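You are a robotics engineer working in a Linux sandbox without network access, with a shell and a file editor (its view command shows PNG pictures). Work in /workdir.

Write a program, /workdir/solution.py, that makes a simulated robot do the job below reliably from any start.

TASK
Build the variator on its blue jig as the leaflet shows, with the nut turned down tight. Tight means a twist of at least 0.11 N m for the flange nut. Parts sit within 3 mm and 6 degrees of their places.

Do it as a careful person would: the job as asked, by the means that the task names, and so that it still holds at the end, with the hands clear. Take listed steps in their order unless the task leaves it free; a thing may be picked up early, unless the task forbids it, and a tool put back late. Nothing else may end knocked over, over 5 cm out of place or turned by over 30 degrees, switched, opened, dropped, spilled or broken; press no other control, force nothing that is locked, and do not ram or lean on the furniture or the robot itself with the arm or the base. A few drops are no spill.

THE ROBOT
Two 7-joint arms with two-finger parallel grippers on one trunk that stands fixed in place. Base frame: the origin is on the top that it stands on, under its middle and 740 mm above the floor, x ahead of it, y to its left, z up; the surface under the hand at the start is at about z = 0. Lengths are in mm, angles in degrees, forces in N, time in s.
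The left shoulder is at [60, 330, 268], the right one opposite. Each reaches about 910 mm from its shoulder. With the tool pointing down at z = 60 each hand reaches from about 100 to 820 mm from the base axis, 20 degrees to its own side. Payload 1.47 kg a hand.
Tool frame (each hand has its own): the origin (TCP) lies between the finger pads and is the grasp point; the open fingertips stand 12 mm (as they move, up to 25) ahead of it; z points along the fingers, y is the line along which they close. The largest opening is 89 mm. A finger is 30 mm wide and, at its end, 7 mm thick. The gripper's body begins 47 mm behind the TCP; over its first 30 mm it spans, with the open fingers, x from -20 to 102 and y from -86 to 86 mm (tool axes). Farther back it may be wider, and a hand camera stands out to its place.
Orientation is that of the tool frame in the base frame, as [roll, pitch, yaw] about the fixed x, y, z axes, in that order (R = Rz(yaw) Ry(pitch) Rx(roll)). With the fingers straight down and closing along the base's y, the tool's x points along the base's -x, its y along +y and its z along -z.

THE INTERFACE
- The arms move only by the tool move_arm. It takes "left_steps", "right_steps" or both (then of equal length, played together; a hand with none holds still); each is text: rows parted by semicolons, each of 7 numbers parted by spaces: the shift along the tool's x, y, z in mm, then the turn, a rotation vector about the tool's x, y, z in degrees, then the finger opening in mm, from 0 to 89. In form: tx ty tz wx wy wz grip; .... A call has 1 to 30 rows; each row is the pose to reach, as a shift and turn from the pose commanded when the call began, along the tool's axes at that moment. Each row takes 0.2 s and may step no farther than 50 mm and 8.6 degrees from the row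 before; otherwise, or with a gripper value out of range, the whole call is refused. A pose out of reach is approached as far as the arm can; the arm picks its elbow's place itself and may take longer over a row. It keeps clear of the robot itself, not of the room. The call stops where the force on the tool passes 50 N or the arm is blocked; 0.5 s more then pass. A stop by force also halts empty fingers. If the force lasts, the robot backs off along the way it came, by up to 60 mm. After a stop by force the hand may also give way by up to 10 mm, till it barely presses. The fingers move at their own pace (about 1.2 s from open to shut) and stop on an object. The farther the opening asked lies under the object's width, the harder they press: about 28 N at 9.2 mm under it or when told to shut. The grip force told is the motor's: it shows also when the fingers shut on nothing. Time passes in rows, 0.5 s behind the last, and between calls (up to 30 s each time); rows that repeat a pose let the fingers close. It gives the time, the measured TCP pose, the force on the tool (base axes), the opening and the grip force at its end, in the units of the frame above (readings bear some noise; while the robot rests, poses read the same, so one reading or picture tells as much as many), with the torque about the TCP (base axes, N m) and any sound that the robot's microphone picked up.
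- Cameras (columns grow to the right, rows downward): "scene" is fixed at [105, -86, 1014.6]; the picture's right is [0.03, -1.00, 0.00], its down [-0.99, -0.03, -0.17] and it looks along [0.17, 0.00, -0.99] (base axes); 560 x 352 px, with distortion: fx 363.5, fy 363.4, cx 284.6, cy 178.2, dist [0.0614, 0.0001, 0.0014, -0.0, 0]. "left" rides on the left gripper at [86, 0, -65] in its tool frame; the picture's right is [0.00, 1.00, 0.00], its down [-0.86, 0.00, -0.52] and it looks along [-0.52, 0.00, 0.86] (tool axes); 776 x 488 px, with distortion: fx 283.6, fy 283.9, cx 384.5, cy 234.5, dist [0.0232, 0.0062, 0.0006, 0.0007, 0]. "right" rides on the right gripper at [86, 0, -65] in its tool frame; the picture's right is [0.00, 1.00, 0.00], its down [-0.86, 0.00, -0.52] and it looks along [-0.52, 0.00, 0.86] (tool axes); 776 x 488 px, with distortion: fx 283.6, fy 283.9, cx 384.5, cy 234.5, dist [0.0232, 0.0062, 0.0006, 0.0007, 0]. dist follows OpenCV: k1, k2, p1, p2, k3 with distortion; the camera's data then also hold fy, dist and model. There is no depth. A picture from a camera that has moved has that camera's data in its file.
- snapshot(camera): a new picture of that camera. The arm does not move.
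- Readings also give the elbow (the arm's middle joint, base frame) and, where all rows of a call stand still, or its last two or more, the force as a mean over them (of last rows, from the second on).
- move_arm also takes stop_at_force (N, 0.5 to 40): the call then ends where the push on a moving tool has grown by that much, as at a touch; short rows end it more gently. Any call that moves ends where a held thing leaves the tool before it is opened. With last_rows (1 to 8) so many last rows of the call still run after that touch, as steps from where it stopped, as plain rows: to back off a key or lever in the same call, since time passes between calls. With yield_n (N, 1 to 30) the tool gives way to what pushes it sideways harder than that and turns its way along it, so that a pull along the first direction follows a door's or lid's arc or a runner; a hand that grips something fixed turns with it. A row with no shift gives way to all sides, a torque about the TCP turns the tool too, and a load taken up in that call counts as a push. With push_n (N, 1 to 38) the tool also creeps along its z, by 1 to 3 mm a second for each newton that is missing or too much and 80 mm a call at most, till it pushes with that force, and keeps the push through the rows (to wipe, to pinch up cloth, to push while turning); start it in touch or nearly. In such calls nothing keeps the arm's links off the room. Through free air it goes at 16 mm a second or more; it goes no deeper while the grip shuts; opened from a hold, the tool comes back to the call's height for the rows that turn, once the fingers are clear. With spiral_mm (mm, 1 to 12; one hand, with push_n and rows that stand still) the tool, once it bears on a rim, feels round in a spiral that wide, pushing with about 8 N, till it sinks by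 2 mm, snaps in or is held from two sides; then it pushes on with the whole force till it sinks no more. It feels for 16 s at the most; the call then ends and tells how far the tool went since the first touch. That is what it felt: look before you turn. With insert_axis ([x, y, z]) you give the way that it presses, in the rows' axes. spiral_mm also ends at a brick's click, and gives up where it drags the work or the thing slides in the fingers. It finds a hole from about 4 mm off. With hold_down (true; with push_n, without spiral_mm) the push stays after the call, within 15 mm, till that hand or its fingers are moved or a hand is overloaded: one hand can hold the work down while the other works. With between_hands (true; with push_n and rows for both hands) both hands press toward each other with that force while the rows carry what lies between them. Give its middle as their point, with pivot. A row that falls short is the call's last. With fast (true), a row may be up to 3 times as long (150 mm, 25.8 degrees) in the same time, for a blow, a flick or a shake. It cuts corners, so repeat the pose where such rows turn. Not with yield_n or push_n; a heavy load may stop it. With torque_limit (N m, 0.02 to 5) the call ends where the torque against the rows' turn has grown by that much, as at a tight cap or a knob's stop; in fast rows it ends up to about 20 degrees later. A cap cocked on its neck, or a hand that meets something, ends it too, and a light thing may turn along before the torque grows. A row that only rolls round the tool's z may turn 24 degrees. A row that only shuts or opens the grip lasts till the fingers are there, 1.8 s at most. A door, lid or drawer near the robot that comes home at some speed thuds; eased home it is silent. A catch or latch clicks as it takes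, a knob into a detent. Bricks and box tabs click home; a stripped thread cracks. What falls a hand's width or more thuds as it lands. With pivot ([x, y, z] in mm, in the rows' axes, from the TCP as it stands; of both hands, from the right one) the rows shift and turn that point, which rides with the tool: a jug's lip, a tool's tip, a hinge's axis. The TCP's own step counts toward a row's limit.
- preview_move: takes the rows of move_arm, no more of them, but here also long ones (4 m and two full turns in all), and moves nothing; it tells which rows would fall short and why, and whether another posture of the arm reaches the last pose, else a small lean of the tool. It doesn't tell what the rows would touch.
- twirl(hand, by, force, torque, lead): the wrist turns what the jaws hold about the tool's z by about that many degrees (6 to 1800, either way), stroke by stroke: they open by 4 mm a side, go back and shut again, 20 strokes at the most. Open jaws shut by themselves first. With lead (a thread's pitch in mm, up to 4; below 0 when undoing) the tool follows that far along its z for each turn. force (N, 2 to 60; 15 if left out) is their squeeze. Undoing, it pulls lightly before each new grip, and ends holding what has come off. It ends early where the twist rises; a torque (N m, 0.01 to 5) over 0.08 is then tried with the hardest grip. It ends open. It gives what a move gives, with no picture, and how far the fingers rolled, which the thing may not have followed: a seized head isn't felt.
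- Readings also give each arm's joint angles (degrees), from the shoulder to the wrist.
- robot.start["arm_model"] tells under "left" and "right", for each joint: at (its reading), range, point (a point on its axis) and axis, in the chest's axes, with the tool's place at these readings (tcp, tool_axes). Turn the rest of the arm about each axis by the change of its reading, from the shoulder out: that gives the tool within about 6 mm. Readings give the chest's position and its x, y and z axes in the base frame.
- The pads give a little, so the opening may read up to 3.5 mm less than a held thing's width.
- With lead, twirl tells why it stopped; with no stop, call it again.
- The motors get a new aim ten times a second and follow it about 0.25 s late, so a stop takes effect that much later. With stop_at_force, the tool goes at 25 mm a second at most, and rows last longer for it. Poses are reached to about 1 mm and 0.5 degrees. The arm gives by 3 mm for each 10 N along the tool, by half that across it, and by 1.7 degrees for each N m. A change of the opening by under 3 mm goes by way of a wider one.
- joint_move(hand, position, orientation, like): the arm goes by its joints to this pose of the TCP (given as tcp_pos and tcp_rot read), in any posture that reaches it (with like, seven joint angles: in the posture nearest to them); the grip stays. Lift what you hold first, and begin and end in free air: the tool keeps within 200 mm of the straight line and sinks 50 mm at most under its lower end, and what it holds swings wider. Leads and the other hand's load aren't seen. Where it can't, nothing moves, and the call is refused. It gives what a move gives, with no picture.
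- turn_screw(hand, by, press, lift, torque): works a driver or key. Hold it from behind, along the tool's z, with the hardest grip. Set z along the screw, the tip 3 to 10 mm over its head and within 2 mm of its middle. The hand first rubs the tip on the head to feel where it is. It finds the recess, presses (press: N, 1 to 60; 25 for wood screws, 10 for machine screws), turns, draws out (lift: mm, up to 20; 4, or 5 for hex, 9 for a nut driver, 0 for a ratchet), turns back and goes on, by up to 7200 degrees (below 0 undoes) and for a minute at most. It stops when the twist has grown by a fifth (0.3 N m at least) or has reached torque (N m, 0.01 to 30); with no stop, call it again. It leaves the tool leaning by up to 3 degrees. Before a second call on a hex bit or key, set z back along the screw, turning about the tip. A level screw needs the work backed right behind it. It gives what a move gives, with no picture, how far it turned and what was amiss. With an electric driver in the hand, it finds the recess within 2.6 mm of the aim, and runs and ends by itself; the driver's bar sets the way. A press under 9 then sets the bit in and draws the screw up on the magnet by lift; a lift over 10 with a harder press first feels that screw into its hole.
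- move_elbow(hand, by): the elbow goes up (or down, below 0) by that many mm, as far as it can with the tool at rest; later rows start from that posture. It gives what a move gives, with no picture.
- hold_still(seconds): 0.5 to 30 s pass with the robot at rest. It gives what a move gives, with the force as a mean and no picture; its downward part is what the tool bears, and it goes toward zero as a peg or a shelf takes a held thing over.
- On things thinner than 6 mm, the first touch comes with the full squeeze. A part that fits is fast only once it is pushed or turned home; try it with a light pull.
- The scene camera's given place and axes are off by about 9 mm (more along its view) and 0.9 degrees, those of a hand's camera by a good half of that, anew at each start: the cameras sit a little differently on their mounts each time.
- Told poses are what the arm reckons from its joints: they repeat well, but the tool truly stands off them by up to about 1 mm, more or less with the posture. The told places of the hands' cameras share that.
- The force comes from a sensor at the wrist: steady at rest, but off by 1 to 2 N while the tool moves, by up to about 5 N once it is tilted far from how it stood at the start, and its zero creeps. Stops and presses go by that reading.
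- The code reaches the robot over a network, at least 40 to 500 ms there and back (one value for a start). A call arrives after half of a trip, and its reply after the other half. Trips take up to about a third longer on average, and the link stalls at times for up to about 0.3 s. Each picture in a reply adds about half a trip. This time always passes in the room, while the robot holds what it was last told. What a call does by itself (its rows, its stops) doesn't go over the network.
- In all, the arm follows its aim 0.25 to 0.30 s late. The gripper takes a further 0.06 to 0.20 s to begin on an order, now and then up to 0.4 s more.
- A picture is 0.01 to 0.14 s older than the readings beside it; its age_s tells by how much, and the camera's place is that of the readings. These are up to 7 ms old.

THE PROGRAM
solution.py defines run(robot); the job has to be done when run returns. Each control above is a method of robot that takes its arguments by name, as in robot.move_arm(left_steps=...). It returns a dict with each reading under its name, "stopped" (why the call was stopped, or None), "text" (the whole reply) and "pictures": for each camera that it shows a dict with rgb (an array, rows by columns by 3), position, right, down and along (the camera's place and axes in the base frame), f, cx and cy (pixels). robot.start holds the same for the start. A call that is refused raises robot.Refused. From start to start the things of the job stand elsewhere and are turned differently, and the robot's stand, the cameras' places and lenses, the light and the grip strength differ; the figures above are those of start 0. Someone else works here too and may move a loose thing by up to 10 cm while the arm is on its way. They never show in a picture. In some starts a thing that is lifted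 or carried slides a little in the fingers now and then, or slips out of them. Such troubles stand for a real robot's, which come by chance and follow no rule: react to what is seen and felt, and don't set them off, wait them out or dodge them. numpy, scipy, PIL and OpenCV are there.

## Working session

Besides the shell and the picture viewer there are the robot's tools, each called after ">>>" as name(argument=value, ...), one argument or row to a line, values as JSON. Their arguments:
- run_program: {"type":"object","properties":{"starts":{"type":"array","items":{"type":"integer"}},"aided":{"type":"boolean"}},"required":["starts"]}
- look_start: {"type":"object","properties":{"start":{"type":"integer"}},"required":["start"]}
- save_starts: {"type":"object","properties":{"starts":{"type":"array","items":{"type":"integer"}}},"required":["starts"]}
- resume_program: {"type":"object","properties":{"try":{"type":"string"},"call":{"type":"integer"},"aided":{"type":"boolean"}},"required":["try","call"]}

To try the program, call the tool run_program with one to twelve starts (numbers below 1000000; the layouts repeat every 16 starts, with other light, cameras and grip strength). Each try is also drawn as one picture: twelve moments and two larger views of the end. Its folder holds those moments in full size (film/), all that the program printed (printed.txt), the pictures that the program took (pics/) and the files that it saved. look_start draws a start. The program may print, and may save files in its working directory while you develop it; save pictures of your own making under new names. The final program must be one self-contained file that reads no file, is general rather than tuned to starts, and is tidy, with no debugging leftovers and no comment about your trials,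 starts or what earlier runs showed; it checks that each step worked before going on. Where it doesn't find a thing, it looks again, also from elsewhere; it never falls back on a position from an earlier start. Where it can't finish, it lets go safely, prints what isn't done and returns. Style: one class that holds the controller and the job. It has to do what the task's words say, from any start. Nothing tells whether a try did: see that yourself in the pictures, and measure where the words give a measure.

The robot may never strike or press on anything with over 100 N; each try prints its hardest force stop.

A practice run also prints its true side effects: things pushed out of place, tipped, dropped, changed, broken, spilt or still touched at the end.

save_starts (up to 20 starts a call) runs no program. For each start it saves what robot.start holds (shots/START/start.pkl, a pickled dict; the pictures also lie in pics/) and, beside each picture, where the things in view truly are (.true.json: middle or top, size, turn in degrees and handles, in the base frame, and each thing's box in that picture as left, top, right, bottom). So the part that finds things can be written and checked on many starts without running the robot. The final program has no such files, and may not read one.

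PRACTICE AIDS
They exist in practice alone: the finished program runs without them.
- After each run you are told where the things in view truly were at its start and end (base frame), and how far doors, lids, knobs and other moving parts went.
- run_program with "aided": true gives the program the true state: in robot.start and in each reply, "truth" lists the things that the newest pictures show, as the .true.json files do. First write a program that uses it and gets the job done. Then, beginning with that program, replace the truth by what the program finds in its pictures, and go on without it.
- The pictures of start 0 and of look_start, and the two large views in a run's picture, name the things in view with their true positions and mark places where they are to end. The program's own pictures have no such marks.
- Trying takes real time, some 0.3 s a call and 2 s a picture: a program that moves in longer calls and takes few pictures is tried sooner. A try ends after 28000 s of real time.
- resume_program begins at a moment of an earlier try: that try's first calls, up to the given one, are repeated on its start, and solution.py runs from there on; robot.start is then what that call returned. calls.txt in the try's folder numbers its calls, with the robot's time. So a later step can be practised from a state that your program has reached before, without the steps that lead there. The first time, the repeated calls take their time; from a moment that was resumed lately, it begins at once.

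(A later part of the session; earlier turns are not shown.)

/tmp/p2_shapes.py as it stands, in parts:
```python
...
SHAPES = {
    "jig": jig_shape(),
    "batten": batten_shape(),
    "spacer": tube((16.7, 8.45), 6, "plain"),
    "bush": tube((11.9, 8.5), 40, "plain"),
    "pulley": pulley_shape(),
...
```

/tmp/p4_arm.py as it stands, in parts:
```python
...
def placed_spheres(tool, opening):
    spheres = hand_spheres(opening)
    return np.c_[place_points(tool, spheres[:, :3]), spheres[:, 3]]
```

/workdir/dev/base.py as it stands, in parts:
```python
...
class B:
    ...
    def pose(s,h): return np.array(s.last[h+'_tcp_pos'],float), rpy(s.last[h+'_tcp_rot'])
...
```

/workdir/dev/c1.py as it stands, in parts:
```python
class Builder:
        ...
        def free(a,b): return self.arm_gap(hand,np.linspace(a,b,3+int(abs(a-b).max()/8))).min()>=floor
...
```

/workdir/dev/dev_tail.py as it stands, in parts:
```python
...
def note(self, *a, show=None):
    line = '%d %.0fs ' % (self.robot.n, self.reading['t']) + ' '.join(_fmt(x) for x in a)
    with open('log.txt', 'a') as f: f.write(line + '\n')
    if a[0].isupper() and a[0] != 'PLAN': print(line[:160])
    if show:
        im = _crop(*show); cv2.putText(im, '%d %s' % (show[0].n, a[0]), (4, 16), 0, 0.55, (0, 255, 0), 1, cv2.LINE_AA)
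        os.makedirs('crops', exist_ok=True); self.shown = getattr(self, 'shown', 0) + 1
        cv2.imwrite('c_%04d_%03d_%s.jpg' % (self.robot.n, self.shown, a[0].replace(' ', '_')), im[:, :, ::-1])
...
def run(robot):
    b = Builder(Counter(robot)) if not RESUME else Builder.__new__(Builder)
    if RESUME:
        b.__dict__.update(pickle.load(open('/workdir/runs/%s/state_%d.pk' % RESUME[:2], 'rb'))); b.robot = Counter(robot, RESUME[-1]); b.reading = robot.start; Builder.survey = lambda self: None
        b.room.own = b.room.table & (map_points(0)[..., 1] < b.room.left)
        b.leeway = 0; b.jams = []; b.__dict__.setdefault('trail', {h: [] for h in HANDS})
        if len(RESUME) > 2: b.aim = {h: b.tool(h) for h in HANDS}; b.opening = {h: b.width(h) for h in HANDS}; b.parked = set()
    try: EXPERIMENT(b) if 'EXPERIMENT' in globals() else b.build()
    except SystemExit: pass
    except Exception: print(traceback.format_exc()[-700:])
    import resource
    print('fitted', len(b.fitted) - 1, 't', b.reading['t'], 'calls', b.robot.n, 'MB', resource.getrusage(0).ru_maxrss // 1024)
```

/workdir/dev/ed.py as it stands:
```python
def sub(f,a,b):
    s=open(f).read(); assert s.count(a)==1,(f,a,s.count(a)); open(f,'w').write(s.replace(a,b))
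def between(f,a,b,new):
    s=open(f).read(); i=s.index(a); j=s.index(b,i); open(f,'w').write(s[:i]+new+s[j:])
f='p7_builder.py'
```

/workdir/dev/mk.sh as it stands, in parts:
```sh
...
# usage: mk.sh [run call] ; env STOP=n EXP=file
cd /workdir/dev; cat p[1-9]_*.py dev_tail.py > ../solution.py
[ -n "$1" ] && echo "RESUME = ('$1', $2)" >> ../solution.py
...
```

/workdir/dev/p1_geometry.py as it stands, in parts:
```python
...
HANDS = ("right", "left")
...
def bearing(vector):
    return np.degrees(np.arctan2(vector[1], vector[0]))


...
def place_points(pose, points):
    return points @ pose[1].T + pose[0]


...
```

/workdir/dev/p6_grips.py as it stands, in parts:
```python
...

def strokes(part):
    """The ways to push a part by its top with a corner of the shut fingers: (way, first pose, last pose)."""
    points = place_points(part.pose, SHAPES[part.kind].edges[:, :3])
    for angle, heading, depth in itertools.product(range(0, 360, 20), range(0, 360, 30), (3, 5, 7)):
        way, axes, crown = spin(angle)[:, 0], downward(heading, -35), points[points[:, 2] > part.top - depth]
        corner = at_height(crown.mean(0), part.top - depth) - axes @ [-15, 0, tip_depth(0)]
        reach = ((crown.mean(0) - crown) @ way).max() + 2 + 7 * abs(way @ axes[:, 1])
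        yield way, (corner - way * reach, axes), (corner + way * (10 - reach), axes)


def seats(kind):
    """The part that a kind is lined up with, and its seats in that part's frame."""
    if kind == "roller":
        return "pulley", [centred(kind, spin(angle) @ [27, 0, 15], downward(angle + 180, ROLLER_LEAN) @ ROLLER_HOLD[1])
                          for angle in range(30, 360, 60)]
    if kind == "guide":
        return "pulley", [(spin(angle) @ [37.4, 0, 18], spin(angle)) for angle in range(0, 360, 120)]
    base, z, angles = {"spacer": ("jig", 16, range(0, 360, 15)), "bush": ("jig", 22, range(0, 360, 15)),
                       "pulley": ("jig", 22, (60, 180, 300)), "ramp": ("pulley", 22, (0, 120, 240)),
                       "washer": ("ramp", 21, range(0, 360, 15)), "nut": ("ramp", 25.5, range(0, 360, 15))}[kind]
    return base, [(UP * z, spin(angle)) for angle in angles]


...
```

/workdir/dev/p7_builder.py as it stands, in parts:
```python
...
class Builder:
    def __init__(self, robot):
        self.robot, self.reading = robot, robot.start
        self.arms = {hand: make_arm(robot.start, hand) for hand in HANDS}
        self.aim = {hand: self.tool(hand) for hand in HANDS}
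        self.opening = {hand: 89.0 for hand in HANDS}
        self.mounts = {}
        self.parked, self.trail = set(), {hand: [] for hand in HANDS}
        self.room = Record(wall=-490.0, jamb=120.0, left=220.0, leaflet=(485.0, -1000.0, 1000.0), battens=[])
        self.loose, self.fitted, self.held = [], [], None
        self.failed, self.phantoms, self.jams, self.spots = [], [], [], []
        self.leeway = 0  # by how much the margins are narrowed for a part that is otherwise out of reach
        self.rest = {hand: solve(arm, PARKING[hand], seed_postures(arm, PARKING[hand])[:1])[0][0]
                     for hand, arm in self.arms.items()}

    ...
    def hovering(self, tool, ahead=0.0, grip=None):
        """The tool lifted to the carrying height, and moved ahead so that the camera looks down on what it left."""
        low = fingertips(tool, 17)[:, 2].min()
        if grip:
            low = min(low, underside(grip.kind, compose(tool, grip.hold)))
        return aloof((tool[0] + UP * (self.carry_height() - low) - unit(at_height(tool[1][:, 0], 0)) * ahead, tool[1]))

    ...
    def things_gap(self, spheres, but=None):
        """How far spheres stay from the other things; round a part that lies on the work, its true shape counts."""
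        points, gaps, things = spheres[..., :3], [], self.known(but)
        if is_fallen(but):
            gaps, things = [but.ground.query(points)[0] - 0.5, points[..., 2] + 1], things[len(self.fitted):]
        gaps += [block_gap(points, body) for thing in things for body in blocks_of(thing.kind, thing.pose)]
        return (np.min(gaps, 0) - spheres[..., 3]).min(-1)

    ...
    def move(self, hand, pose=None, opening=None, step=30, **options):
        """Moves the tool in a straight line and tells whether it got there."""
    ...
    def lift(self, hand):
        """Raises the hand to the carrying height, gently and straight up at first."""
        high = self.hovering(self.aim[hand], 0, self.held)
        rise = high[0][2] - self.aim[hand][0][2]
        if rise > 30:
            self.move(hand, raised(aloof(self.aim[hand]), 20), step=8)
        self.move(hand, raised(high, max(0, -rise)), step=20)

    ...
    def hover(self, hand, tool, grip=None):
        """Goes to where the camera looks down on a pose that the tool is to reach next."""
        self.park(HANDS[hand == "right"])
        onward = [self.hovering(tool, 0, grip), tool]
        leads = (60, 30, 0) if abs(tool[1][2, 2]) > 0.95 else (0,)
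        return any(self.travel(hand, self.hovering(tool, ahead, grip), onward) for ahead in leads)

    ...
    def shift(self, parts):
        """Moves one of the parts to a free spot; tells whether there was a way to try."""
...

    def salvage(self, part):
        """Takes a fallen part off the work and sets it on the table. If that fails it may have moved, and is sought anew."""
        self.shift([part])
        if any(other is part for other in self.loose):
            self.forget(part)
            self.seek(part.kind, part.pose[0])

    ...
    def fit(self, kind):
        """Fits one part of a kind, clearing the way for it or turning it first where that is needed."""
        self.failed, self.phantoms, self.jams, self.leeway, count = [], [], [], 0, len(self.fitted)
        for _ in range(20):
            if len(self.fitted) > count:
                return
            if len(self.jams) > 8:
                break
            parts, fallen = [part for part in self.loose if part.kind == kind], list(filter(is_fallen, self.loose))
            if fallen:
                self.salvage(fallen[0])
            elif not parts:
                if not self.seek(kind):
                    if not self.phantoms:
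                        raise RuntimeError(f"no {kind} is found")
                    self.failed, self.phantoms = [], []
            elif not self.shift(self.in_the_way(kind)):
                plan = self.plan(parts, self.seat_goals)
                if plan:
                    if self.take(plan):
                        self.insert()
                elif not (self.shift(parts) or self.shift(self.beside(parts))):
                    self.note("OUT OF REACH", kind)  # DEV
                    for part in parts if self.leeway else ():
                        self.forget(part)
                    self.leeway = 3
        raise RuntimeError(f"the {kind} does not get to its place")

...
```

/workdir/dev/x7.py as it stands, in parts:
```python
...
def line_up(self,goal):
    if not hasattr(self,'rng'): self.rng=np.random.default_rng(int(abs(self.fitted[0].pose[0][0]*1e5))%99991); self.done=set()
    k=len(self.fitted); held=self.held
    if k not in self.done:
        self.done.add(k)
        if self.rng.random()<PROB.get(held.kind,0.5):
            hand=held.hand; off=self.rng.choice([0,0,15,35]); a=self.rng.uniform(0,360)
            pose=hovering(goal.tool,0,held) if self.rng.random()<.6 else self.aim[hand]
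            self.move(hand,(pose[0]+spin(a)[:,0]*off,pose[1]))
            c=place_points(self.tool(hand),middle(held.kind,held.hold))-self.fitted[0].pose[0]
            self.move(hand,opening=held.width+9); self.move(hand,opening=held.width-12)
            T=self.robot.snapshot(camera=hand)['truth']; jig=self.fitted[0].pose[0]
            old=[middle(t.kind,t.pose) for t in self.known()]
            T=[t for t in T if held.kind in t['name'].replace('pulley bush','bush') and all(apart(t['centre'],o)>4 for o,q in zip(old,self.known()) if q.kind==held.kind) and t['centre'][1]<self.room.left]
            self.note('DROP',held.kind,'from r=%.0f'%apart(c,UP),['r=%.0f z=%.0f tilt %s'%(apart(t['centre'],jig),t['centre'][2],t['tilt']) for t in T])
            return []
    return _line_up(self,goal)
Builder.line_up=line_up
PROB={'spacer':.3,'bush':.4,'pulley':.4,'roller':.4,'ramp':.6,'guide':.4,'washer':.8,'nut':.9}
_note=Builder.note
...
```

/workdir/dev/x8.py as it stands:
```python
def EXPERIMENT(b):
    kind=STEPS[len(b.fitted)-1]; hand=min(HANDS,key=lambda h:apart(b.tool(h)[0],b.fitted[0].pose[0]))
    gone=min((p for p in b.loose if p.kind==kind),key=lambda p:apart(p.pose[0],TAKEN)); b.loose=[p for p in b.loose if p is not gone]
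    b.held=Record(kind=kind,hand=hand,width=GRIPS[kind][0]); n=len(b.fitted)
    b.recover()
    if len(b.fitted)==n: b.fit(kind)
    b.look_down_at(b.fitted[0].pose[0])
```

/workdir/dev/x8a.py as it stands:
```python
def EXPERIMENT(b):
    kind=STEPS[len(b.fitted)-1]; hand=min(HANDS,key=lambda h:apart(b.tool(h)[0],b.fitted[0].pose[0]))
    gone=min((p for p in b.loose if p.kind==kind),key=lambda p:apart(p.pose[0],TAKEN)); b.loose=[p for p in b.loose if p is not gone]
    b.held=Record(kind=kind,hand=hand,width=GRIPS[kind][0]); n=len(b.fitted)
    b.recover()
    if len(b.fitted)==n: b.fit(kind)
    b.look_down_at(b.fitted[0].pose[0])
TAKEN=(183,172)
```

View /workdir/runs/040_start91/film.png

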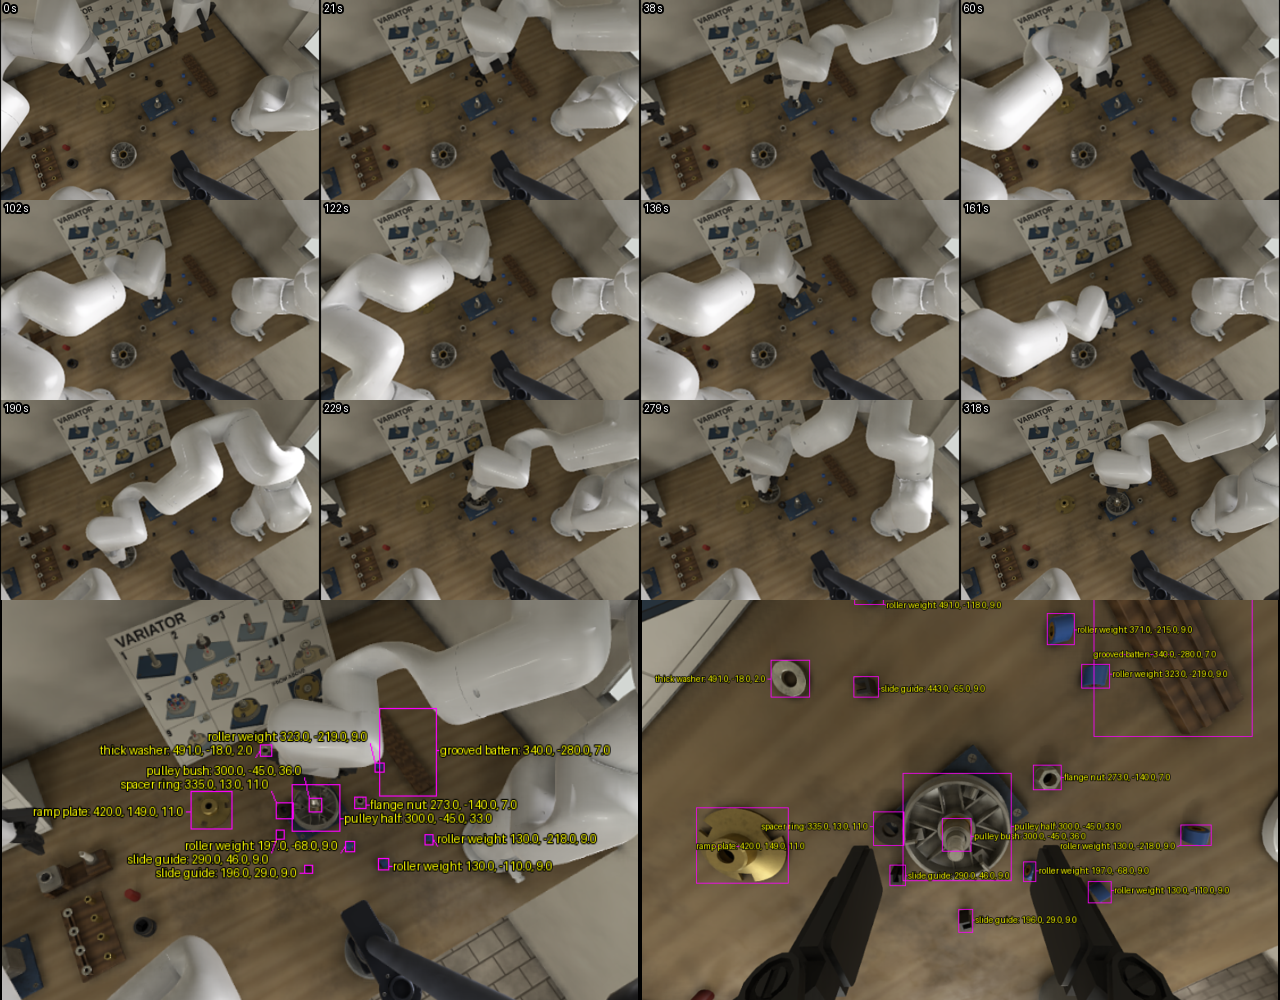

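```bash
cd /workdir/dev; cat t55.py t57.py; cat p4_arm.py; sed -n 1,142p p2_shapes.py
```

```text
from vw import *
def mk(run,state,ns,kind):
    s=int(run.split('start')[1])
    b=Builder.__new__(Builder); b.__dict__.update(pickle.load(open('/workdir/runs/%s/state_%d.pk'%(run,state),'rb')))
    b.reading=pickle.load(open('/workdir/shots/%d/start.pkl'%(s%16),'rb')); b.note=lambda *a,**k:print(*a); b.jams=[]; b.failed=[]
    V=[vload('/workdir/runs/%s/v_%04d.pk'%(run,n)) for n in ns]; b.fitted=V[0].fitted; b.loose=V[0].loose; b.held=None
    f='/tmp/fallen_%s_%d.pk'%(run,ns[0])
    if not os.path.exists(f): pickle.dump(find_fallen(V,kind,b.fitted)[0],open(f,'wb'))
    p=pickle.load(open(f,'rb')); b.loose.append(p); b.spots=b.free_spots(); return b,p
CASES=[('037_start82',200,(228,230,232,235),'roller'),('037_start84',176,(282,284,286,289),'roller'),('037_start90',215,(240,242,244,246),'roller'),('037_start90',787,(811,813),'guide'),('037_start91',92,(117,119),'pulley'),('037_start92',165,(191,193),'pulley'),('037_start91',92,(64,66),'spacer')]
if __name__=='__main__':
  for c in CASES[int(sys.argv[1])::2]:
    b,p=mk(*c); t=time.time(); G=list(ways_to_take(p)); R=[]
    for g in G: R.append((b.things_gap(placed_spheres(g.tool,g.opening),p),g))
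    R.sort(key=lambda r:-r[0]); ok=[g for x,g in R if x>0.3]
    print(c,middle(p.kind,p.pose),p.pose[1][:,2],len(G),'free',len(ok),'with goals',sum(bool(b.table_goals(g)) for g in ok),'%.0fs'%(time.time()-t))
    for x,g in R[:4]: print('   gap %.1f head %.0f lean %.0f roll %.0f w %.0f'%(x,bearing(-g.tool[1][:,0]),np.degrees(np.arcsin(-g.tool[1][2,0])),np.degrees(np.arcsin(g.tool[1][2,1])),g.width),middle(p.kind,g.hold),'cost %.0f'%g.cost,len(b.table_goals(g)))
from t55 import *
for c in CASES[:3]:
    b,p=mk(*c); R=[]; jig=b.fitted[0].pose[0]; own=KDTree(place_points(p.pose,SHAPES['roller'].edges[:,:3])); out=unit(at_height(middle(p.kind,p.pose)-jig,0))
    for way,a,e in strokes(p):
        S=placed_spheres(a,0); g=min(b.things_gap(S,p),b.things_gap(placed_spheres(e,0),p)); o=(own.query(S[:,:3])[0]-S[:,3]).min(); S=placed_spheres(e,0); o2=(own.query(S[:,:3])[0]-S[:,3]).min()
        if g>0.3 and o>0 and o2<-1: R.append((round(wrap(bearing(way)-bearing(out))),round(wrap(bearing(-a[1][:,0])-bearing(out))),round(p.top-fingertips(a,0)[:,2].min()),round(g,1)))
    print(c[0],'top %.1f'%p.top,'upper end toward',wrap(bearing(p.pose[1][:,2]*np.sign(p.pose[1][2,2]))-bearing(out)).round(),len(R),R)
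# ---------------------------------------------------------------- the arms

def make_arm(start, hand):
    model = start["arm_model"][hand]
    chest = np.array(start["chest position"], float), np.array(start["chest axes"], float).T
    return Record(at=np.array(model["at"]), limits=np.array(model["range"]).T,
                  points=place_points(chest, np.array(model["point"])), axes=unit(np.array(model["axis"]) @ chest[1].T),
                  tool=compose(chest, (np.array(model["tcp"]), np.array(model["tool_axes"]).T)))


def forward(arm, postures):
    """For each posture: the tool's place and axes, and the joints' points and axes."""
    steps = turn((arm.axes * (postures - arm.at)[..., None]).reshape(-1, 3)).reshape(-1, 7, 3, 3)
    shift, rotation = np.zeros((len(steps), 3)), np.tile(np.eye(3), (len(steps), 1, 1))
    points, axes = [], []
    for k in range(7):
        points.append(rotation @ arm.points[k] + shift)
        axes.append(rotation @ arm.axes[k])
        rotation = rotation @ steps[:, k]
        shift = points[-1] - rotation @ arm.points[k]
    return rotation @ arm.tool[0] + shift, rotation @ arm.tool[1], np.stack(points, 1), np.stack(axes, 1)


def solve(arm, pose, seeds):
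    """Postures near the seeds that reach the pose with the third joint kept, and which of them are valid."""
    postures, moving = np.array(seeds, float), [0, 1, 3, 4, 5, 6]
    for _ in range(30):
        tcp, rotation, points, axes = forward(arm, postures)
        error = np.c_[pose[0] - tcp, 5 * turn_vector(pose[1] @ rotation.transpose(0, 2, 1))]
        if length(error).max() < 0.1:
            break
        columns = np.dstack([np.radians(np.cross(axes, tcp[:, None] - points)), 5 * axes])[:, moving]
        normal = columns @ columns.transpose(0, 2, 1) + 0.01 * np.eye(6)
        step = np.linalg.solve(normal, columns @ error[..., None])[..., 0]
        postures[:, moving] += step * np.minimum(1, 25 / (abs(step).max(1, keepdims=True) + 1e-9))
    postures = wrap(postures - arm.limits.mean(0)) + arm.limits.mean(0)
    inside = ((postures > arm.limits[0] + 3) & (postures < arm.limits[1] - 3)).all(1)
    return postures, inside & (length(error) < 0.5)


def seed_postures(arm, pose):
    reach = bearing(pose[0] - 230 * pose[1][:, 2] - arm.points[0]) * np.sign(arm.axes[0, 2])
    twist = wrap(bearing(pose[1][:, 1]) - 90 - 180) * np.sign(arm.axes[0, 2])
    return np.array([[reach - 0.8 * swing, 10, swing, 130, roll, 50, wrap(reach - twist)]
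                     for swing in (0, 20, -20, 40, -40, 65, -65, 90) for roll in (0, 80, -80)])


def hand_spheres(opening):
    """Spheres (x, y, z, radius) in the tool's frame that fill the gripper and its camera."""
    tip, half = tip_depth(opening), opening / 2
    finger = [(x, half + 3.5, tip - back, 3.5) for x in (-12, -4, 4, 12) for back in (3.5, 11, 19, 27, 35)]
    finger += [(x, half + 8.5, tip - back, 4.5) for x in (-4, 4) for back in (13.5, 22)]
    finger += [(0, half + 10, tip - 36, 11), (0, half + 14, tip - 54, 19), (0, half / 2 + 42, -68, 22)]
    body = [(0, 0, -72, 25), (0, 28, -72, 25), (44, 0, -72, 24), (84, 7, -69, 23), (55, 0, -100, 32),
            (0, 14, -112, 42), (0, 0, -150, 47)]
    return np.array([(x, side * y, z, r) for x, y, z, r in finger + body for side in (1, -1) if y or side > 0])


def link_spheres(arm, postures):
    """Spheres round the links for each posture: five for the upper arm, then those from the elbow on."""
    _, _, points, axes = forward(arm, postures)
    shoulder, upper, elbow, wrist, flange = (points[:, k] for k in (1, 2, 3, 4, 6))
    axes = axes * np.sign(arm.axes[0, 2])  # the arms are mirror images
    links = ((shoulder, upper, axes[:, 1], ((0, 0, 50), (0, 78, 56), (0.35, 68, 60), (0.7, 10, 56), (1, 0, 56))),
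             (elbow, wrist, axes[:, 3], ((0, 0, 56), (0, -66, 58), (0.2, -70, 59), (0.42, -62, 57), (0.45, 0, 54))),
             (wrist, wrist - 150 * axes[:, 4], axes[:, 5], ((0, 5, 48), (0, -68, 48), (0.4, -66, 44), (0.8, -15, 50))),
             (flange, flange - 118 * axes[:, 6], axes[:, 5], ((0.35, 0, 48), (0.7, 0, 48), (1, 0, 46))))
    return np.stack([np.c_[start + along * (end - start) + aside * axis, np.full(len(start), radius)]
                     for start, end, axis, spheres in links for along, aside, radius in spheres], 1)


def placed_spheres(tool, opening):
    spheres = hand_spheres(opening)
    return np.c_[place_points(tool, spheres[:, :3]), spheres[:, 3]]


# ---------------------------------------------------------------- the parts
# Each shape stands on z = 0 of its own frame. Edges are rows of a point and a tangent;
# "sides" are cylinders (radius, foot, top), whose outline depends on the view.

def ring(radius, z, centre=(0, 0)):
    a = np.linspace(0, 2 * np.pi, int(np.clip(radius * 5, 16, 84)), endpoint=False)
    return np.c_[centre[0] + radius * np.cos(a), centre[1] + radius * np.sin(a), z + 0 * a,
                 -np.sin(a), np.cos(a), 0 * a]


def path(*corners, pitch=1.5):
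    rows = []
    for a, b in itertools.pairwise(np.array(corners, float)):
        count = max(1, int(length(b - a) / pitch))
        share = (np.arange(count)[:, None] + 0.5) / count
        rows.append(np.c_[a + share * (b - a), np.tile(unit(b - a), (count, 1))])
    return np.vstack(rows)


def prism(corners, foot, top, pitch=1.5):
    loops = [path(*[(x, y, z) for x, y in corners + corners[:1]], pitch=pitch) for z in (foot, top)]
    return np.vstack(loops + [path((x, y, foot), (x, y, top), pitch=pitch) for x, y in corners])


def repeated(edges, times):
    return np.vstack([(edges.reshape(-1, 3) @ spin(360 * k / times).T).reshape(-1, 6) for k in range(times)])


def folded(x, y, times):
    """Coordinates along and across the nearest of so many equally spaced spokes."""
    angle = wrap(np.arctan2(y, x), 2 * np.pi / times)
    return np.hypot(x, y) * np.cos(angle), np.hypot(x, y) * np.abs(np.sin(angle))


def tube(radii, height, tone):
    """The radii are those of the rings on its end faces, from the outer wall to the bore."""
    return Record(radius=radii[0], height=height, period=0, tone=tone, mark=(height, *radii),
                  sides=[(radii[0], 0, height)], edges=np.vstack([ring(r, z) for r in radii for z in (0, height)]),
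                  solid=lambda x, y, z, r: (r < radii[0]) & (r > radii[-1]))


def jig_shape():
    corners = [(45, 60), (-45, 60), (-45, -60), (45, -60)]
    screws = [ring(4.45, 8.5, (x, y)) for x in (-36, 36) for y in (-51, 51)]
    return Record(radius=50, height=79, period=180, sides=[(15, 8, 16), (7.5, 16, 62), (6, 64, 77)],
                  edges=np.vstack([prism(corners, 0, 7.6, 5), ring(15, 16), ring(7.5, 62), ring(4.6, 79)] + screws),
                  solid=lambda x, y, z, r: ((abs(x) < 45) & (abs(y) < 60) & (z < 7.6)) | ((r < 15) & (z < 16))
                  | ((r < 7.5) & (z < 62)) | (r < np.minimum(6, 83.6 - z)))


def pulley_shape():
    """A rib lies along x; the roller channels lie 30 degrees to either side of it."""
    def solid(x, y, z, r):
        along, across = folded(x, y, 3)
        return (((r > 12.3) & (r < 17) & (z < 22)) | ((r > 44.2) & (r < 47) & (z > 10) & (z < 28))
                | ((r > 17) & (r < 50) & (z < 10)) | ((r < 45) & (along > 31) & (across < 6) & (z < 18))
                | ((r < 45) & (along > 35) & (across < 2)))

    rib = [path((43, 2, 32), (35, 2, 32), (35, -2, 32), (43, -2, 32)),
           path((41, 6, 18), (31, 6, 18), (31, -6, 18), (41, -6, 18))]
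    walls = [(path((20, y, 14.3), (40, y, 14.3), pitch=4).reshape(-1, 3) @ spin(30).T).reshape(-1, 6) for y in (-9, 9)]
    return Record(radius=50, height=33, period=120, tone="plain", mark=(22, 17, 14), sides=[(47, 12, 28)], solid=solid,
                  edges=np.vstack([ring(50, 10), ring(47, 28), ring(44.2, 27.3), ring(17, 22), ring(14, 22),
                                   repeated(np.vstack(rib), 3), repeated(np.vstack(walls), 6)]))


def ramp_shape():
    """A notch lies along x."""
    def solid(x, y, z, r):
        along, across = folded(x, y, 3)
        plate = (r < 43) & (z < 13 - r / 4) & (z > 10.7 - r / 4) & ~((along > 30.6) & (across < 6.6))
        return np.where(r < 18.4, (r > 7.6) & (z > 6) & (r + z < 38), plate)

    rim = ring(43, 2.3)
    notch = path((42.4, 6.6, 2.3), (30.6, 6.6, 5.2), (30.6, -6.6, 5.2), (42.4, -6.6, 2.3))
    return Record(radius=43, height=21, period=120, tone="plain", mark=(2, 43), sides=[(18.4, 9, 19.5)], solid=solid,
                  edges=np.vstack([rim[folded(*rim[:, :2].T, 3)[1] > 7], repeated(notch, 3), ring(7.6, 21),
                                   ring(18.4, 19.6)]))


def guide_shape():
    """The slot opens toward x."""
    corners = [(-6, -6), (6, -6), (6, -2.5), (-2.45, -2.5), (-2.45, 2.5), (6, 2.5), (6, 6), (-6, 6)]
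    return Record(radius=8.5, height=18, period=360, tone="dark", mark=(10,), sides=[], edges=prism(corners, 0.3, 17.7),
                  solid=lambda x, y, z, r: (abs(x) < 6) & (abs(y) < 6) & ((abs(y) > 2.5) | (x < -2.45)))


def nut_shape():
    """A corner lies along x."""
    corners = [tuple(spin(a)[:2, 0] * 10.8) for a in range(0, 360, 60)]
    return Record(radius=11.8, height=13, period=60, tone="plain", mark=(13, 10, 6.3), sides=[],
                  edges=np.vstack([prism(corners, 2.3, 13), ring(6.3, 13), ring(6.3, 0), ring(11.9, 0.2), ring(11.9, 2)]),
                  solid=lambda x, y, z, r: (r > 6.3) & np.where(z < 2, r < 11.6, folded(y, x, 6)[0] < 9.35))


def batten_shape():
    ridges = [path((x, -115, 13), (x, 115, 13), pitch=12) for x in (-11.8, -7.4, 7.4, 11.8)]
    return Record(radius=117, height=13, period=180, sides=[],
                  edges=np.vstack([prism([(22, 115), (-22, 115), (-22, -115), (22, -115)], 0, 8, 6)] + ridges),
                  solid=lambda x, y, z, r: (abs(x) < 22) & (abs(y) < 115) & ((z < 8) | (abs(abs(x) - 9.6) < 2.2)))


SHAPES = {
    "jig": jig_shape(),
    "batten": batten_shape(),
    "spacer": tube((16.7, 8.45), 6, "plain"),
    "bush": tube((11.9, 8.5), 40, "plain"),
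    "pulley": pulley_shape(),
    "roller": tube((9, 6, 3.1), 14, "blue"),
    "ramp": ramp_shape(),
    "guide": guide_shape(),
    "washer": tube((13.8, 6.85), 4.6, "plain"),
    "nut": nut_shape(),
}


def is_inside(kind, points):
    x, y, z = np.moveaxis(points, -1, 0)
    return (z > 0) & (z < SHAPES[kind].height) & SHAPES[kind].solid(x, y, z, np.hypot(x, y))


def middle(kind, pose):
    return pose[0] + pose[1][:, 2] * SHAPES[kind].height / 2


def centred(kind, centre, axes):
    """The pose of a part with its middle at this place."""
    return centre - axes[:, 2] * SHAPES[kind].height / 2, axes


def blocks_of(kind, pose):
    """Upright blocks with rounded corners that enclose a thing."""
    shape, centre, axis = SHAPES[kind], middle(kind, pose), pose[1][:, 2]
    if kind == "jig":
        return [block(centre, 8, half=(45, 60), axes=pose[1]), block(centre, 16, 15), block(centre, 79, 7.5)]
    if abs(axis[2]) > 0.9 and kind not in ("guide", "batten"):
        return [block(centre, centre[2] + shape.height / 2, shape.radius)]
    axes = spin(bearing(pose[1][:, 0] if abs(axis[2]) > 0.9 else axis))
    reach = abs((place_points(pose, shape.edges[:, :3]) - centre) @ axes).max(0)
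    return [block(centre, centre[2] + reach[2], half=reach[:2], axes=axes)]
```

```bash
cd /workdir/dev; python - <<'E'
from ed import *
sub('p7_builder.py','''    def salvage(self, part):
        """Takes a fallen part off the work and sets it on the table. If that fails it may have moved, and is sought anew."""
        self.shift([part])
''','''    def nudge(self, part):
        """Pushes a fallen part with the shut fingers, each time another way, so that it rolls into a seat or comes free."""
        outline, axis = KDTree(place_points(part.pose, SHAPES[part.kind].edges[:, :3])), part.pose[1][:, 2]
        hand, options = min(HANDS, key=lambda hand: hand in self.parked), []
        for way, *poses in strokes(part):
            spheres = np.array([placed_spheres(pose, 0) for pose in poses])
            before, after = (outline.query(spheres[..., :3])[0] - spheres[..., 3]).min(1)
            if before > 0 and after < -1 and self.things_gap(spheres, part).min() > 0.3:
                options.append((2 * sum(way @ old for old in self.nudges) - way @ axis * np.sign(axis[2]) + after / 5, way, poses))
        for _, way, poses in sorted(options, key=first)[:30]:
            if self.hover(hand, poses[0]):
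                self.note("NUDGE", len(options), way, poses[0][0], bearing(-poses[0][1][:, 0]))  # DEV
                self.nudges.append(way)
                self.move(hand, opening=0)
                all(self.move(hand, pose, stop_at_force=5) for pose in [self.hovering(poses[0]), *poses])
                return self.lift(hand)

    def salvage(self, part):
        """Takes a fallen part off the work and sets it on the table, or else nudges it and looks for it anew."""
        if not self.shift([part]):
            self.nudge(part)
''')
sub('p7_builder.py','self.failed, self.phantoms, self.jams, self.spots = [], [], [], []','self.failed, self.phantoms, self.jams, self.nudges, self.spots = [], [], [], [], []')
sub('p7_builder.py','''        self.failed, self.phantoms, self.jams, self.leeway, count = [], [], [], 0, len(self.fitted)
''','''        self.failed, self.phantoms, self.jams, self.nudges, self.leeway, count = [], [], [], [], 0, len(self.fitted)
''')
sub('dev_tail.py','b.leeway = 0; b.jams = [];','b.leeway = 0; b.jams = []; b.nudges = [];')
E
(cat x8.py; echo "TAKEN=(485,-307)") > x8a.py; EXP=x8a.py ./mk.sh 037_start82 200,223; grep -v " jm \| mv " ../runs/039_start82/log.txt | cut -c1-170
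```

```text
223 412s LOST roller [321.20 -34.90 134.50] 2.40
225 415s SEEK roller 0
231 423s SEEK roller 2
236 435s FALLEN roller [325.66 -30.63 42.15] [-0.68 0.20 0.70] 0.73 [0.70]
236 435s SEEK roller 0
240 448s SEEK roller 2
245 460s FALLEN roller [325.86 -30.65 42.85] [-0.68 0.19 0.71] 0.73 [0.72]
245 460s SEEK roller 0
249 474s SEEK roller 2
254 484s FALLEN roller [325.90 -31.02 43.29] [-0.69 0.19 0.70] 0.73 [0.72]
254 484s SEEK roller 0
258 498s SEEK roller 2
262 508s FALLEN roller [325.68 -30.77 43.08] [-0.68 0.19 0.71] 0.74 [0.72]
262 508s SEEK roller 0
266 521s SEEK roller 2
271 532s FALLEN roller [325.73 -30.93 43.36] [-0.68 0.20 0.70] 0.74 [0.70]
271 532s base pulley [299.65 -45.16 22.51] [0.21 -0.04 1.05] 56.73 0.80
271 532s seated roller [277.63 -30.04 37.51] 0.63 146.77 0.64
271 532s base pulley [299.73 -45.44 22.31] [0.08 -0.28 -0.21] 56.74 0.79
271 532s seated roller [320.69 -60.57 37.31] 1.65 -32.72 0.73
295 582s SEEK roller 10
300 594s no way left [52.77 211.16 154.96] 0
305 604s no way left [50.92 -118.76 154.96] 0
305 604s no way left [26.25 -164.52 154.96] 0
305 604s no way left [73.75 -165.48 154.96] 0
305 604s no way left [49.32 -198.99 175.00] 0
305 604s no way left [50.48 -141.25 154.96] 0
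305 604s no way left [111.34 -256.44 199.47] 0
305 604s no way left [-14.95 -253.91 199.47] 0
305 604s no way left [47.26 -301.93 208.33] 0
305 604s no way left [-26.28 -85.60 199.47] 0
309 612s no way right [52.77 -211.16 154.96] 0
309 612s no way right [73.71 -163.58 154.96] 1
309 612s no way right [26.29 -166.42 154.96] 0
309 612s no way right [47.96 -131.06 175.00] 0
309 612s no way right [51.42 -188.71 154.96] 0
309 612s no way right [-18.44 -78.75 199.47] 0
311 615s no way right [164.37 -416.52 154.96] 0
311 615s no way right [184.86 -464.30 154.96] 0
311 615s no way right [215.14 -427.70 154.96] 0
311 615s no way right [226.20 -467.67 175.00] 0
311 615s no way right [181.70 -430.86 154.96] 0
313 619s no way right [229.24 -552.15 199.47] 0
313 619s no way right [305.53 -533.30 208.33] 0
313 619s no way right [90.38 -456.36 199.47] 0
313 619s no way right [189.64 -336.38 199.47] 0
317 626s no way left [479.11 -405.82 154.96] 0
317 626s no way left [481.36 -457.76 154.96] 0
317 626s no way left [522.64 -434.24 154.96] 0
317 626s no way left [518.83 -475.54 175.00] 0
317 626s no way left [490.24 -425.36 154.96] 0
317 626s no way left [601.52 -493.10 199.47] 0
317 626s no way left [491.78 -555.63 199.47] 0
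317 626s no way left [569.80 -564.99 208.33] 0
317 626s no way left [395.81 -416.90 199.47] 0
317 626s no way left [531.10 -339.81 199.47] 0
321 634s no way right [495.98 -468.98 154.96] 0
321 634s no way right [508.02 -423.02 154.96] 0
324 637s SEEK roller 20
324 637s PLAN roller seat_goals right 9.42 [467.67 -218.30 39.16] 125.85 -25.00
328 667s sight roller [468.98 -220.92 9.00] 124.70 0.81
331 671s sight roller [468.99 -220.85 8.97] 125.14 0.81
341 684s hold [-0.34 1.07 -0.33] [-0.00 0.00 0.22] 0.63
341 684s base pulley [299.86 -45.28 22.38] [0.13 0.16 0.07] 56.73 0.69
343 689s short roller 0 0 18.46
345 692s short roller 0 0.60 18.56
347 694s short roller 0 -0.60 18.06
349 696s short roller -0.70 0 17.26
351 699s short roller 0.70 0 17.36
353 701s short roller 0 1.20 16.06
355 704s short roller 0 -1.20 15.86
355 704s JAM roller
360 711s hold [0.08 -1.11 -0.24] [-0.00 -0.00 0.05] 0.55
360 711s base pulley [298.93 -45.68 22.31] [-0.94 -0.40 -0.07] 59.81 0.80
362 716s short roller 0 0 0.03
367 722s base pulley [298.94 -45.87 22.33] [0.02 -0.19 0.02] 59.51 0.84
367 722s seated roller [298.21 -18.95 37.33] 0.97 89.62 0.75
```

>>> resume_program(
  try="037_start82",
  call=223,
)

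```text
start 82: the program ran to its end; ended at 835 s after 224 calls; force stops 0; side effects: none; picture: runs/041_start82/film.png
truly, at the start (base frame, mm): spacer ring middle [163.0, 148.0, 3.0], turned 108.0 degrees; pulley bush middle [411.0, -86.0, 20.0], turned -126.0 degrees; pulley half middle [278.0, 126.0, 17.0], turned -92.0 degrees; ramp plate middle [320.0, 258.0, 11.0], turned -140.0 degrees; roller weight middle [339.0, 4.0, 17.0], turned -27.0 degrees; roller weight middle [470.0, -220.0, 9.0], turned -55.0 degrees; roller weight middle [333.0, -198.0, 9.0], turned -4.0 degrees; roller weight middle [322.0, -372.0, 9.0], turned 65.0 degrees; roller weight middle [261.0, -161.0, 9.0], turned -10.0 degrees; roller weight middle [488.0, -305.0, 9.0], turned 36.0 degrees; slide guide middle [482.0, -94.0, 9.0], turned 138.0 degrees; slide guide middle [369.0, -227.0, 9.0], turned 22.0 degrees; slide guide middle [380.0, 39.0, 9.0], turned -163.0 degrees; thick washer middle [415.0, -202.0, 2.0], turned -92.0 degrees; flange nut middle [175.0, -146.0, 7.0], turned 1.0 degrees; grooved batten middle [340.0, -280.0, 7.0], turned -90.0 degrees
truly, at the end (base frame, mm): pulley bush middle [300.0, -45.0, 42.0], turned -83.0 degrees; pulley half middle [300.0, -46.0, 39.0], turned -75.0 degrees; ramp plate middle [320.0, 258.0, 11.0], turned -140.0 degrees; roller weight middle [421.0, 175.0, 9.0], turned 0.0 degrees; roller weight middle [492.0, -203.0, 7.0], turned -60.0 degrees; roller weight middle [333.0, -198.0, 9.0], turned -4.0 degrees; roller weight middle [326.0, -52.0, 37.0], turned 162.0 degrees; roller weight middle [261.0, -161.0, 9.0], turned -10.0 degrees; roller weight middle [320.0, -26.0, 41.0], turned 36.0 degrees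; slide guide middle [482.0, -94.0, 9.0], turned 138.0 degrees; slide guide middle [369.0, -227.0, 9.0], turned 22.0 degrees; slide guide middle [380.0, 39.0, 9.0], turned -163.0 degrees; thick washer middle [415.0, -202.0, 2.0], turned -92.0 degrees; flange nut middle [175.0, -146.0, 7.0], turned 1.0 degrees; grooved batten middle [340.0, -280.0, 7.0], turned -90.0 degrees; short spark plug middle [420.0, 395.0, 45.0], turned -90.0 degrees
223 412s LOST roller [321.40 -35.10 134.30] 2.40
225 415s SEEK roller 0
231 423s SEEK roller 2
237 435s FALLEN roller [325.72 -30.89 42.86] [-0.68 0.21 0.70] 0.73 [0.73]
238 443s NUDGE 182 [-0.94 0.34 0.00] [332.11 -31.88 78.14] 120.00
244 453s SEEK roller 0
251 464s SEEK roller 2
256 475s FALLEN roller [319.65 -26.42 43.56] [-0.75 0.12 0.65] 0.66 [0.76]
262 492s NUDGE 113 [0.94 -0.34 0.00] [312.87 -23.46 78.90] -0.00
268 502s SEEK roller 0
275 514s SEEK roller 2
279 523s FALLEN roller [322.42 -27.39 40.75] [-0.37 0.48 0.80] 0.74 [0.73]
284 538s NUDGE 82 [-0.77 0.64 0.00] [330.40 -36.14 75.71] -90.00
290 548s SEEK roller 0
297 559s SEEK roller 2
301 568s FALLEN roller [315.24 -22.37 41.05] [-0.49 0.35 0.80] 0.74 [0.72]
306 585s NUDGE 30 [0.77 -0.64 0.00] [311.55 -18.84 76.00] -30.00
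312 594s SEEK roller 0
319 606s SEEK roller 2 [278.75 5.74 16.00] [0.02 -1.00 0.00] 0.45 [278.75 5.73 16.00] [0.02 -1.00 0.00] 0.45
323 616s FALLEN roller [320.47 -27.00 41.45] [-0.43 0.45 0.78] 0.74 [0.70]
347 666s SEEK roller 10 [279.10 4.83 16.00] [0.19 -0.98 0.00] 0.43 [281.97 5.74 16.00] [0.02 -1.00 0.00] 0.42
376 721s SEEK roller 20 [279.10 4.83 16.00] [0.19 -0.98 0.00] 0.43 [281.97 5.74 16.00] [0.02 -1.00 0.00] 0.42
388 746s LOST roller [467.20 -219.30 133.70] 2.40
390 748s SEEK roller 0
396 758s SEEK roller 2 [492.03 -203.70 7.00] [0.00 0.00 1.00] 0.89 [492.04 -203.70 7.00] [0.00 0.00 1.00] 0.89
429 807s JAM roller
fitted 4 t 834.0 calls 447 MB 394
```

```bash
cd /workdir/runs/041_start82; ls c_* | head -20; grep -n " mv \|NUDGE" log.txt | sed -n 3,22p | cut -c1-190; cd /workdir/dev; python - <<'E'
import cv2,glob,numpy as np
fs=sorted(glob.glob('/workdir/runs/041_start82/c_*FALLEN*'))
cv2.imwrite('a.png',np.hstack([cv2.imread(f) for f in fs[:5]]))
E
```

```text
c_0237_018_FALLEN.jpg
c_0256_019_FALLEN.jpg
c_0279_020_FALLEN.jpg
c_0301_021_FALLEN.jpg
c_0323_022_FALLEN.jpg
c_0323_023_base.jpg
c_0323_024_seated.jpg
c_0323_025_base.jpg
c_0323_026_seated.jpg
c_0380_027_sight.jpg
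c_0383_028_sight.jpg
c_0399_029_sight.jpg
c_0402_030_sight.jpg
c_0415_031_hold.jpg
c_0415_032_base.jpg
c_0434_033_hold.jpg
c_0434_034_base.jpg
c_0441_035_base.jpg
c_0441_036_seated.jpg
6:227 418s mv right [321.40 -35.10 134.30] [0.00 0.00 -0.10] [-0.10 0.00 -0.30] 70.00 
16:238 443s NUDGE 182 [-0.94 0.34 0.00] [332.11 -31.88 78.14] 120.00
17:239 445s mv right [332.11 -31.88 124.49] [0.09 -0.32 0.01] [0.00 -0.20 -0.40] 0.00 
18:240 446s mv right [332.11 -31.88 124.49] [0.09 -0.32 -0.09] [0.00 -0.20 -0.40] 0.00 
19:241 449s mv right [332.11 -31.88 78.14] [-0.11 -0.12 0.36] [0.00 0.20 -0.40] 0.00 
20:242 450s mv right [322.72 -28.46 78.14] [-0.02 -0.64 0.36] [0.70 -0.60 0.10] 0.00 
21:243 452s mv right [322.72 -28.46 98.14] [-0.32 -0.24 -0.24] [0.10 0.20 -0.60] 0.00 
22:244 453s mv right [322.72 -28.46 124.49] [-0.02 -0.54 0.11] [0.20 -0.10 -0.60] 0.00 
24:245 455s mv right [322.72 -28.46 124.49] [-0.02 -0.44 -0.09] [0.10 -0.10 -0.50] 70.40 
40:262 492s NUDGE 113 [0.94 -0.34 0.00] [312.87 -23.46 78.90] -0.00
41:263 494s mv right [312.87 -23.46 124.49] [-0.27 -0.44 0.51] [0.00 -0.20 -0.70] 0.00 
42:264 495s mv right [312.87 -23.46 124.49] [-0.27 -0.44 0.51] [0.00 -0.20 -0.70] 0.00 
43:265 498s mv right [312.87 -23.46 78.90] [0.13 -0.54 -0.30] [-0.10 -0.10 -0.40] 0.00 
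44:266 499s mv right [322.26 -26.88 78.90] [-0.36 -0.32 0.60] [-1.10 0.30 1.10] 0.00 
45:267 501s mv right [322.26 -26.88 98.90] [0.04 -0.62 0.20] [0.20 -0.10 -0.70] 0.00 
46:268 502s mv right [322.26 -26.88 124.49] [0.04 -0.72 0.11] [0.00 0.00 -1.00] 0.00 
48:269 504s mv right [322.26 -26.88 124.49] [0.04 -0.62 0.01] [0.00 -0.30 -1.10] 69.60 
62:284 538s NUDGE 82 [-0.77 0.64 0.00] [330.40 -36.14 75.71] -90.00
63:285 540s mv right [330.40 -36.14 124.49] [0.30 0.14 0.41] [-0.20 0.10 -0.50] 0.00 
64:286 541s mv right [330.40 -36.14 124.49] [0.30 0.14 0.41] [-0.30 0.00 -0.50] 0.00 
```

View /workdir/dev/a.png

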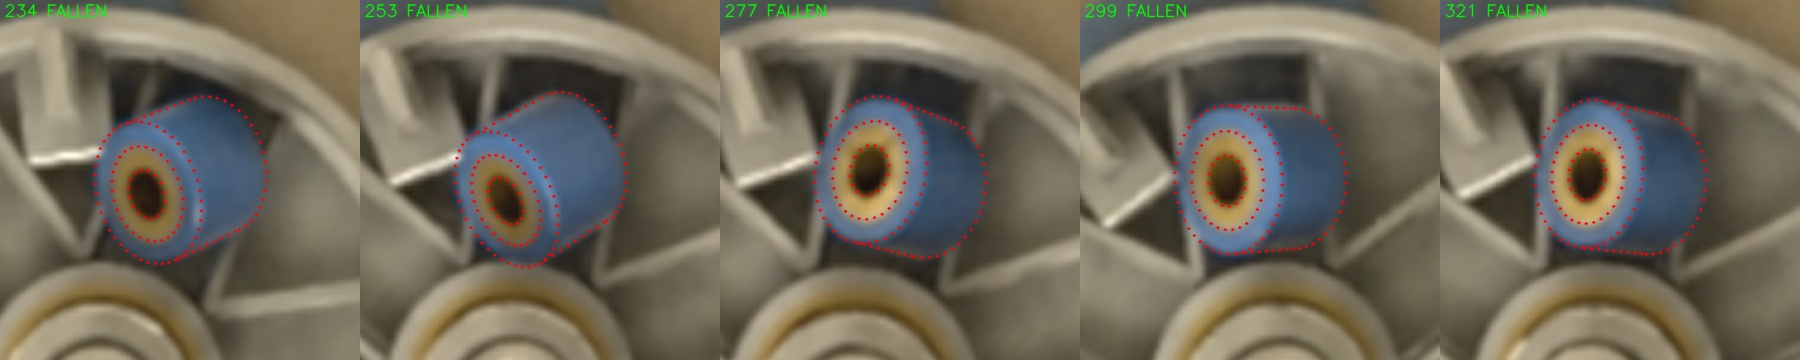

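```bash
cd /workdir/dev; python - <<'E'
from ed import *
between('p7_builder.py','    def nudge(self, part):','        if any(other is part for other in self.loose):','''    def salvage(self, part):
        """Takes a fallen part off the work and sets it on the table. If that fails it may have moved, and is sought anew."""
        self.shift([part])
''')
sub('p7_builder.py','self.failed, self.phantoms, self.jams, self.nudges, self.spots = [], [], [], [], []','self.failed, self.phantoms, self.jams, self.spots = [], [], [], []')
sub('p7_builder.py','''        self.failed, self.phantoms, self.jams, self.nudges, self.leeway, count = [], [], [], [], 0, len(self.fitted)
''','''        self.failed, self.phantoms, self.jams, self.leeway, count = [], [], [], 0, len(self.fitted)
''')
between('p6_grips.py','def strokes(part):','def seats(kind):','')
sub('x7.py','pose=hovering(','pose=self.hovering(')
sub('x7.py',"PROB={'spacer':.3,'bush':.4,'pulley':.4,'roller':.4,'ramp':.6,'guide':.4,'washer':.8,'nut':.9}","PROB={'spacer':.6,'bush':.6,'pulley':.4,'roller':0,'ramp':.8,'guide':.4,'washer':.8,'nut':.9}")
E
cat ed.py; grep -n "def salvage" -A8 p7_builder.py; grep -n "def ways_to_take" -A8 p6_grips.py; EXP=x7.py ./mk.sh
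```

```text
def sub(f,a,b):
    s=open(f).read(); assert s.count(a)==1,(f,a,s.count(a)); open(f,'w').write(s.replace(a,b))
def between(f,a,b,new):
    s=open(f).read(); i=s.index(a); j=s.index(b,i); open(f,'w').write(s[:i]+new+s[j:])
f='p7_builder.py'
628:    def salvage(self, part):
629-        """Takes a fallen part off the work and sets it on the table. If that fails it may have moved, and is sought anew."""
630-        self.shift([part])
631-        if any(other is part for other in self.loose):
632-            self.forget(part)
633-            self.seek(part.kind, part.pose[0])
634-
635-    # ------------------------------------------------------------ fitting
636-
87:def ways_to_take(part):
88-    return (tilted_grips if is_fallen(part) else grips)(part.kind, part.pose)
89-
90-
91-def seats(kind):
92-    """The part that a kind is lined up with, and its seats in that part's frame."""
93-    if kind == "roller":
94-        return "pulley", [centred(kind, spin(angle) @ [27, 0, 15], downward(angle + 180, ROLLER_LEAN) @ ROLLER_HOLD[1])
95-                          for angle in range(30, 360, 60)]
```

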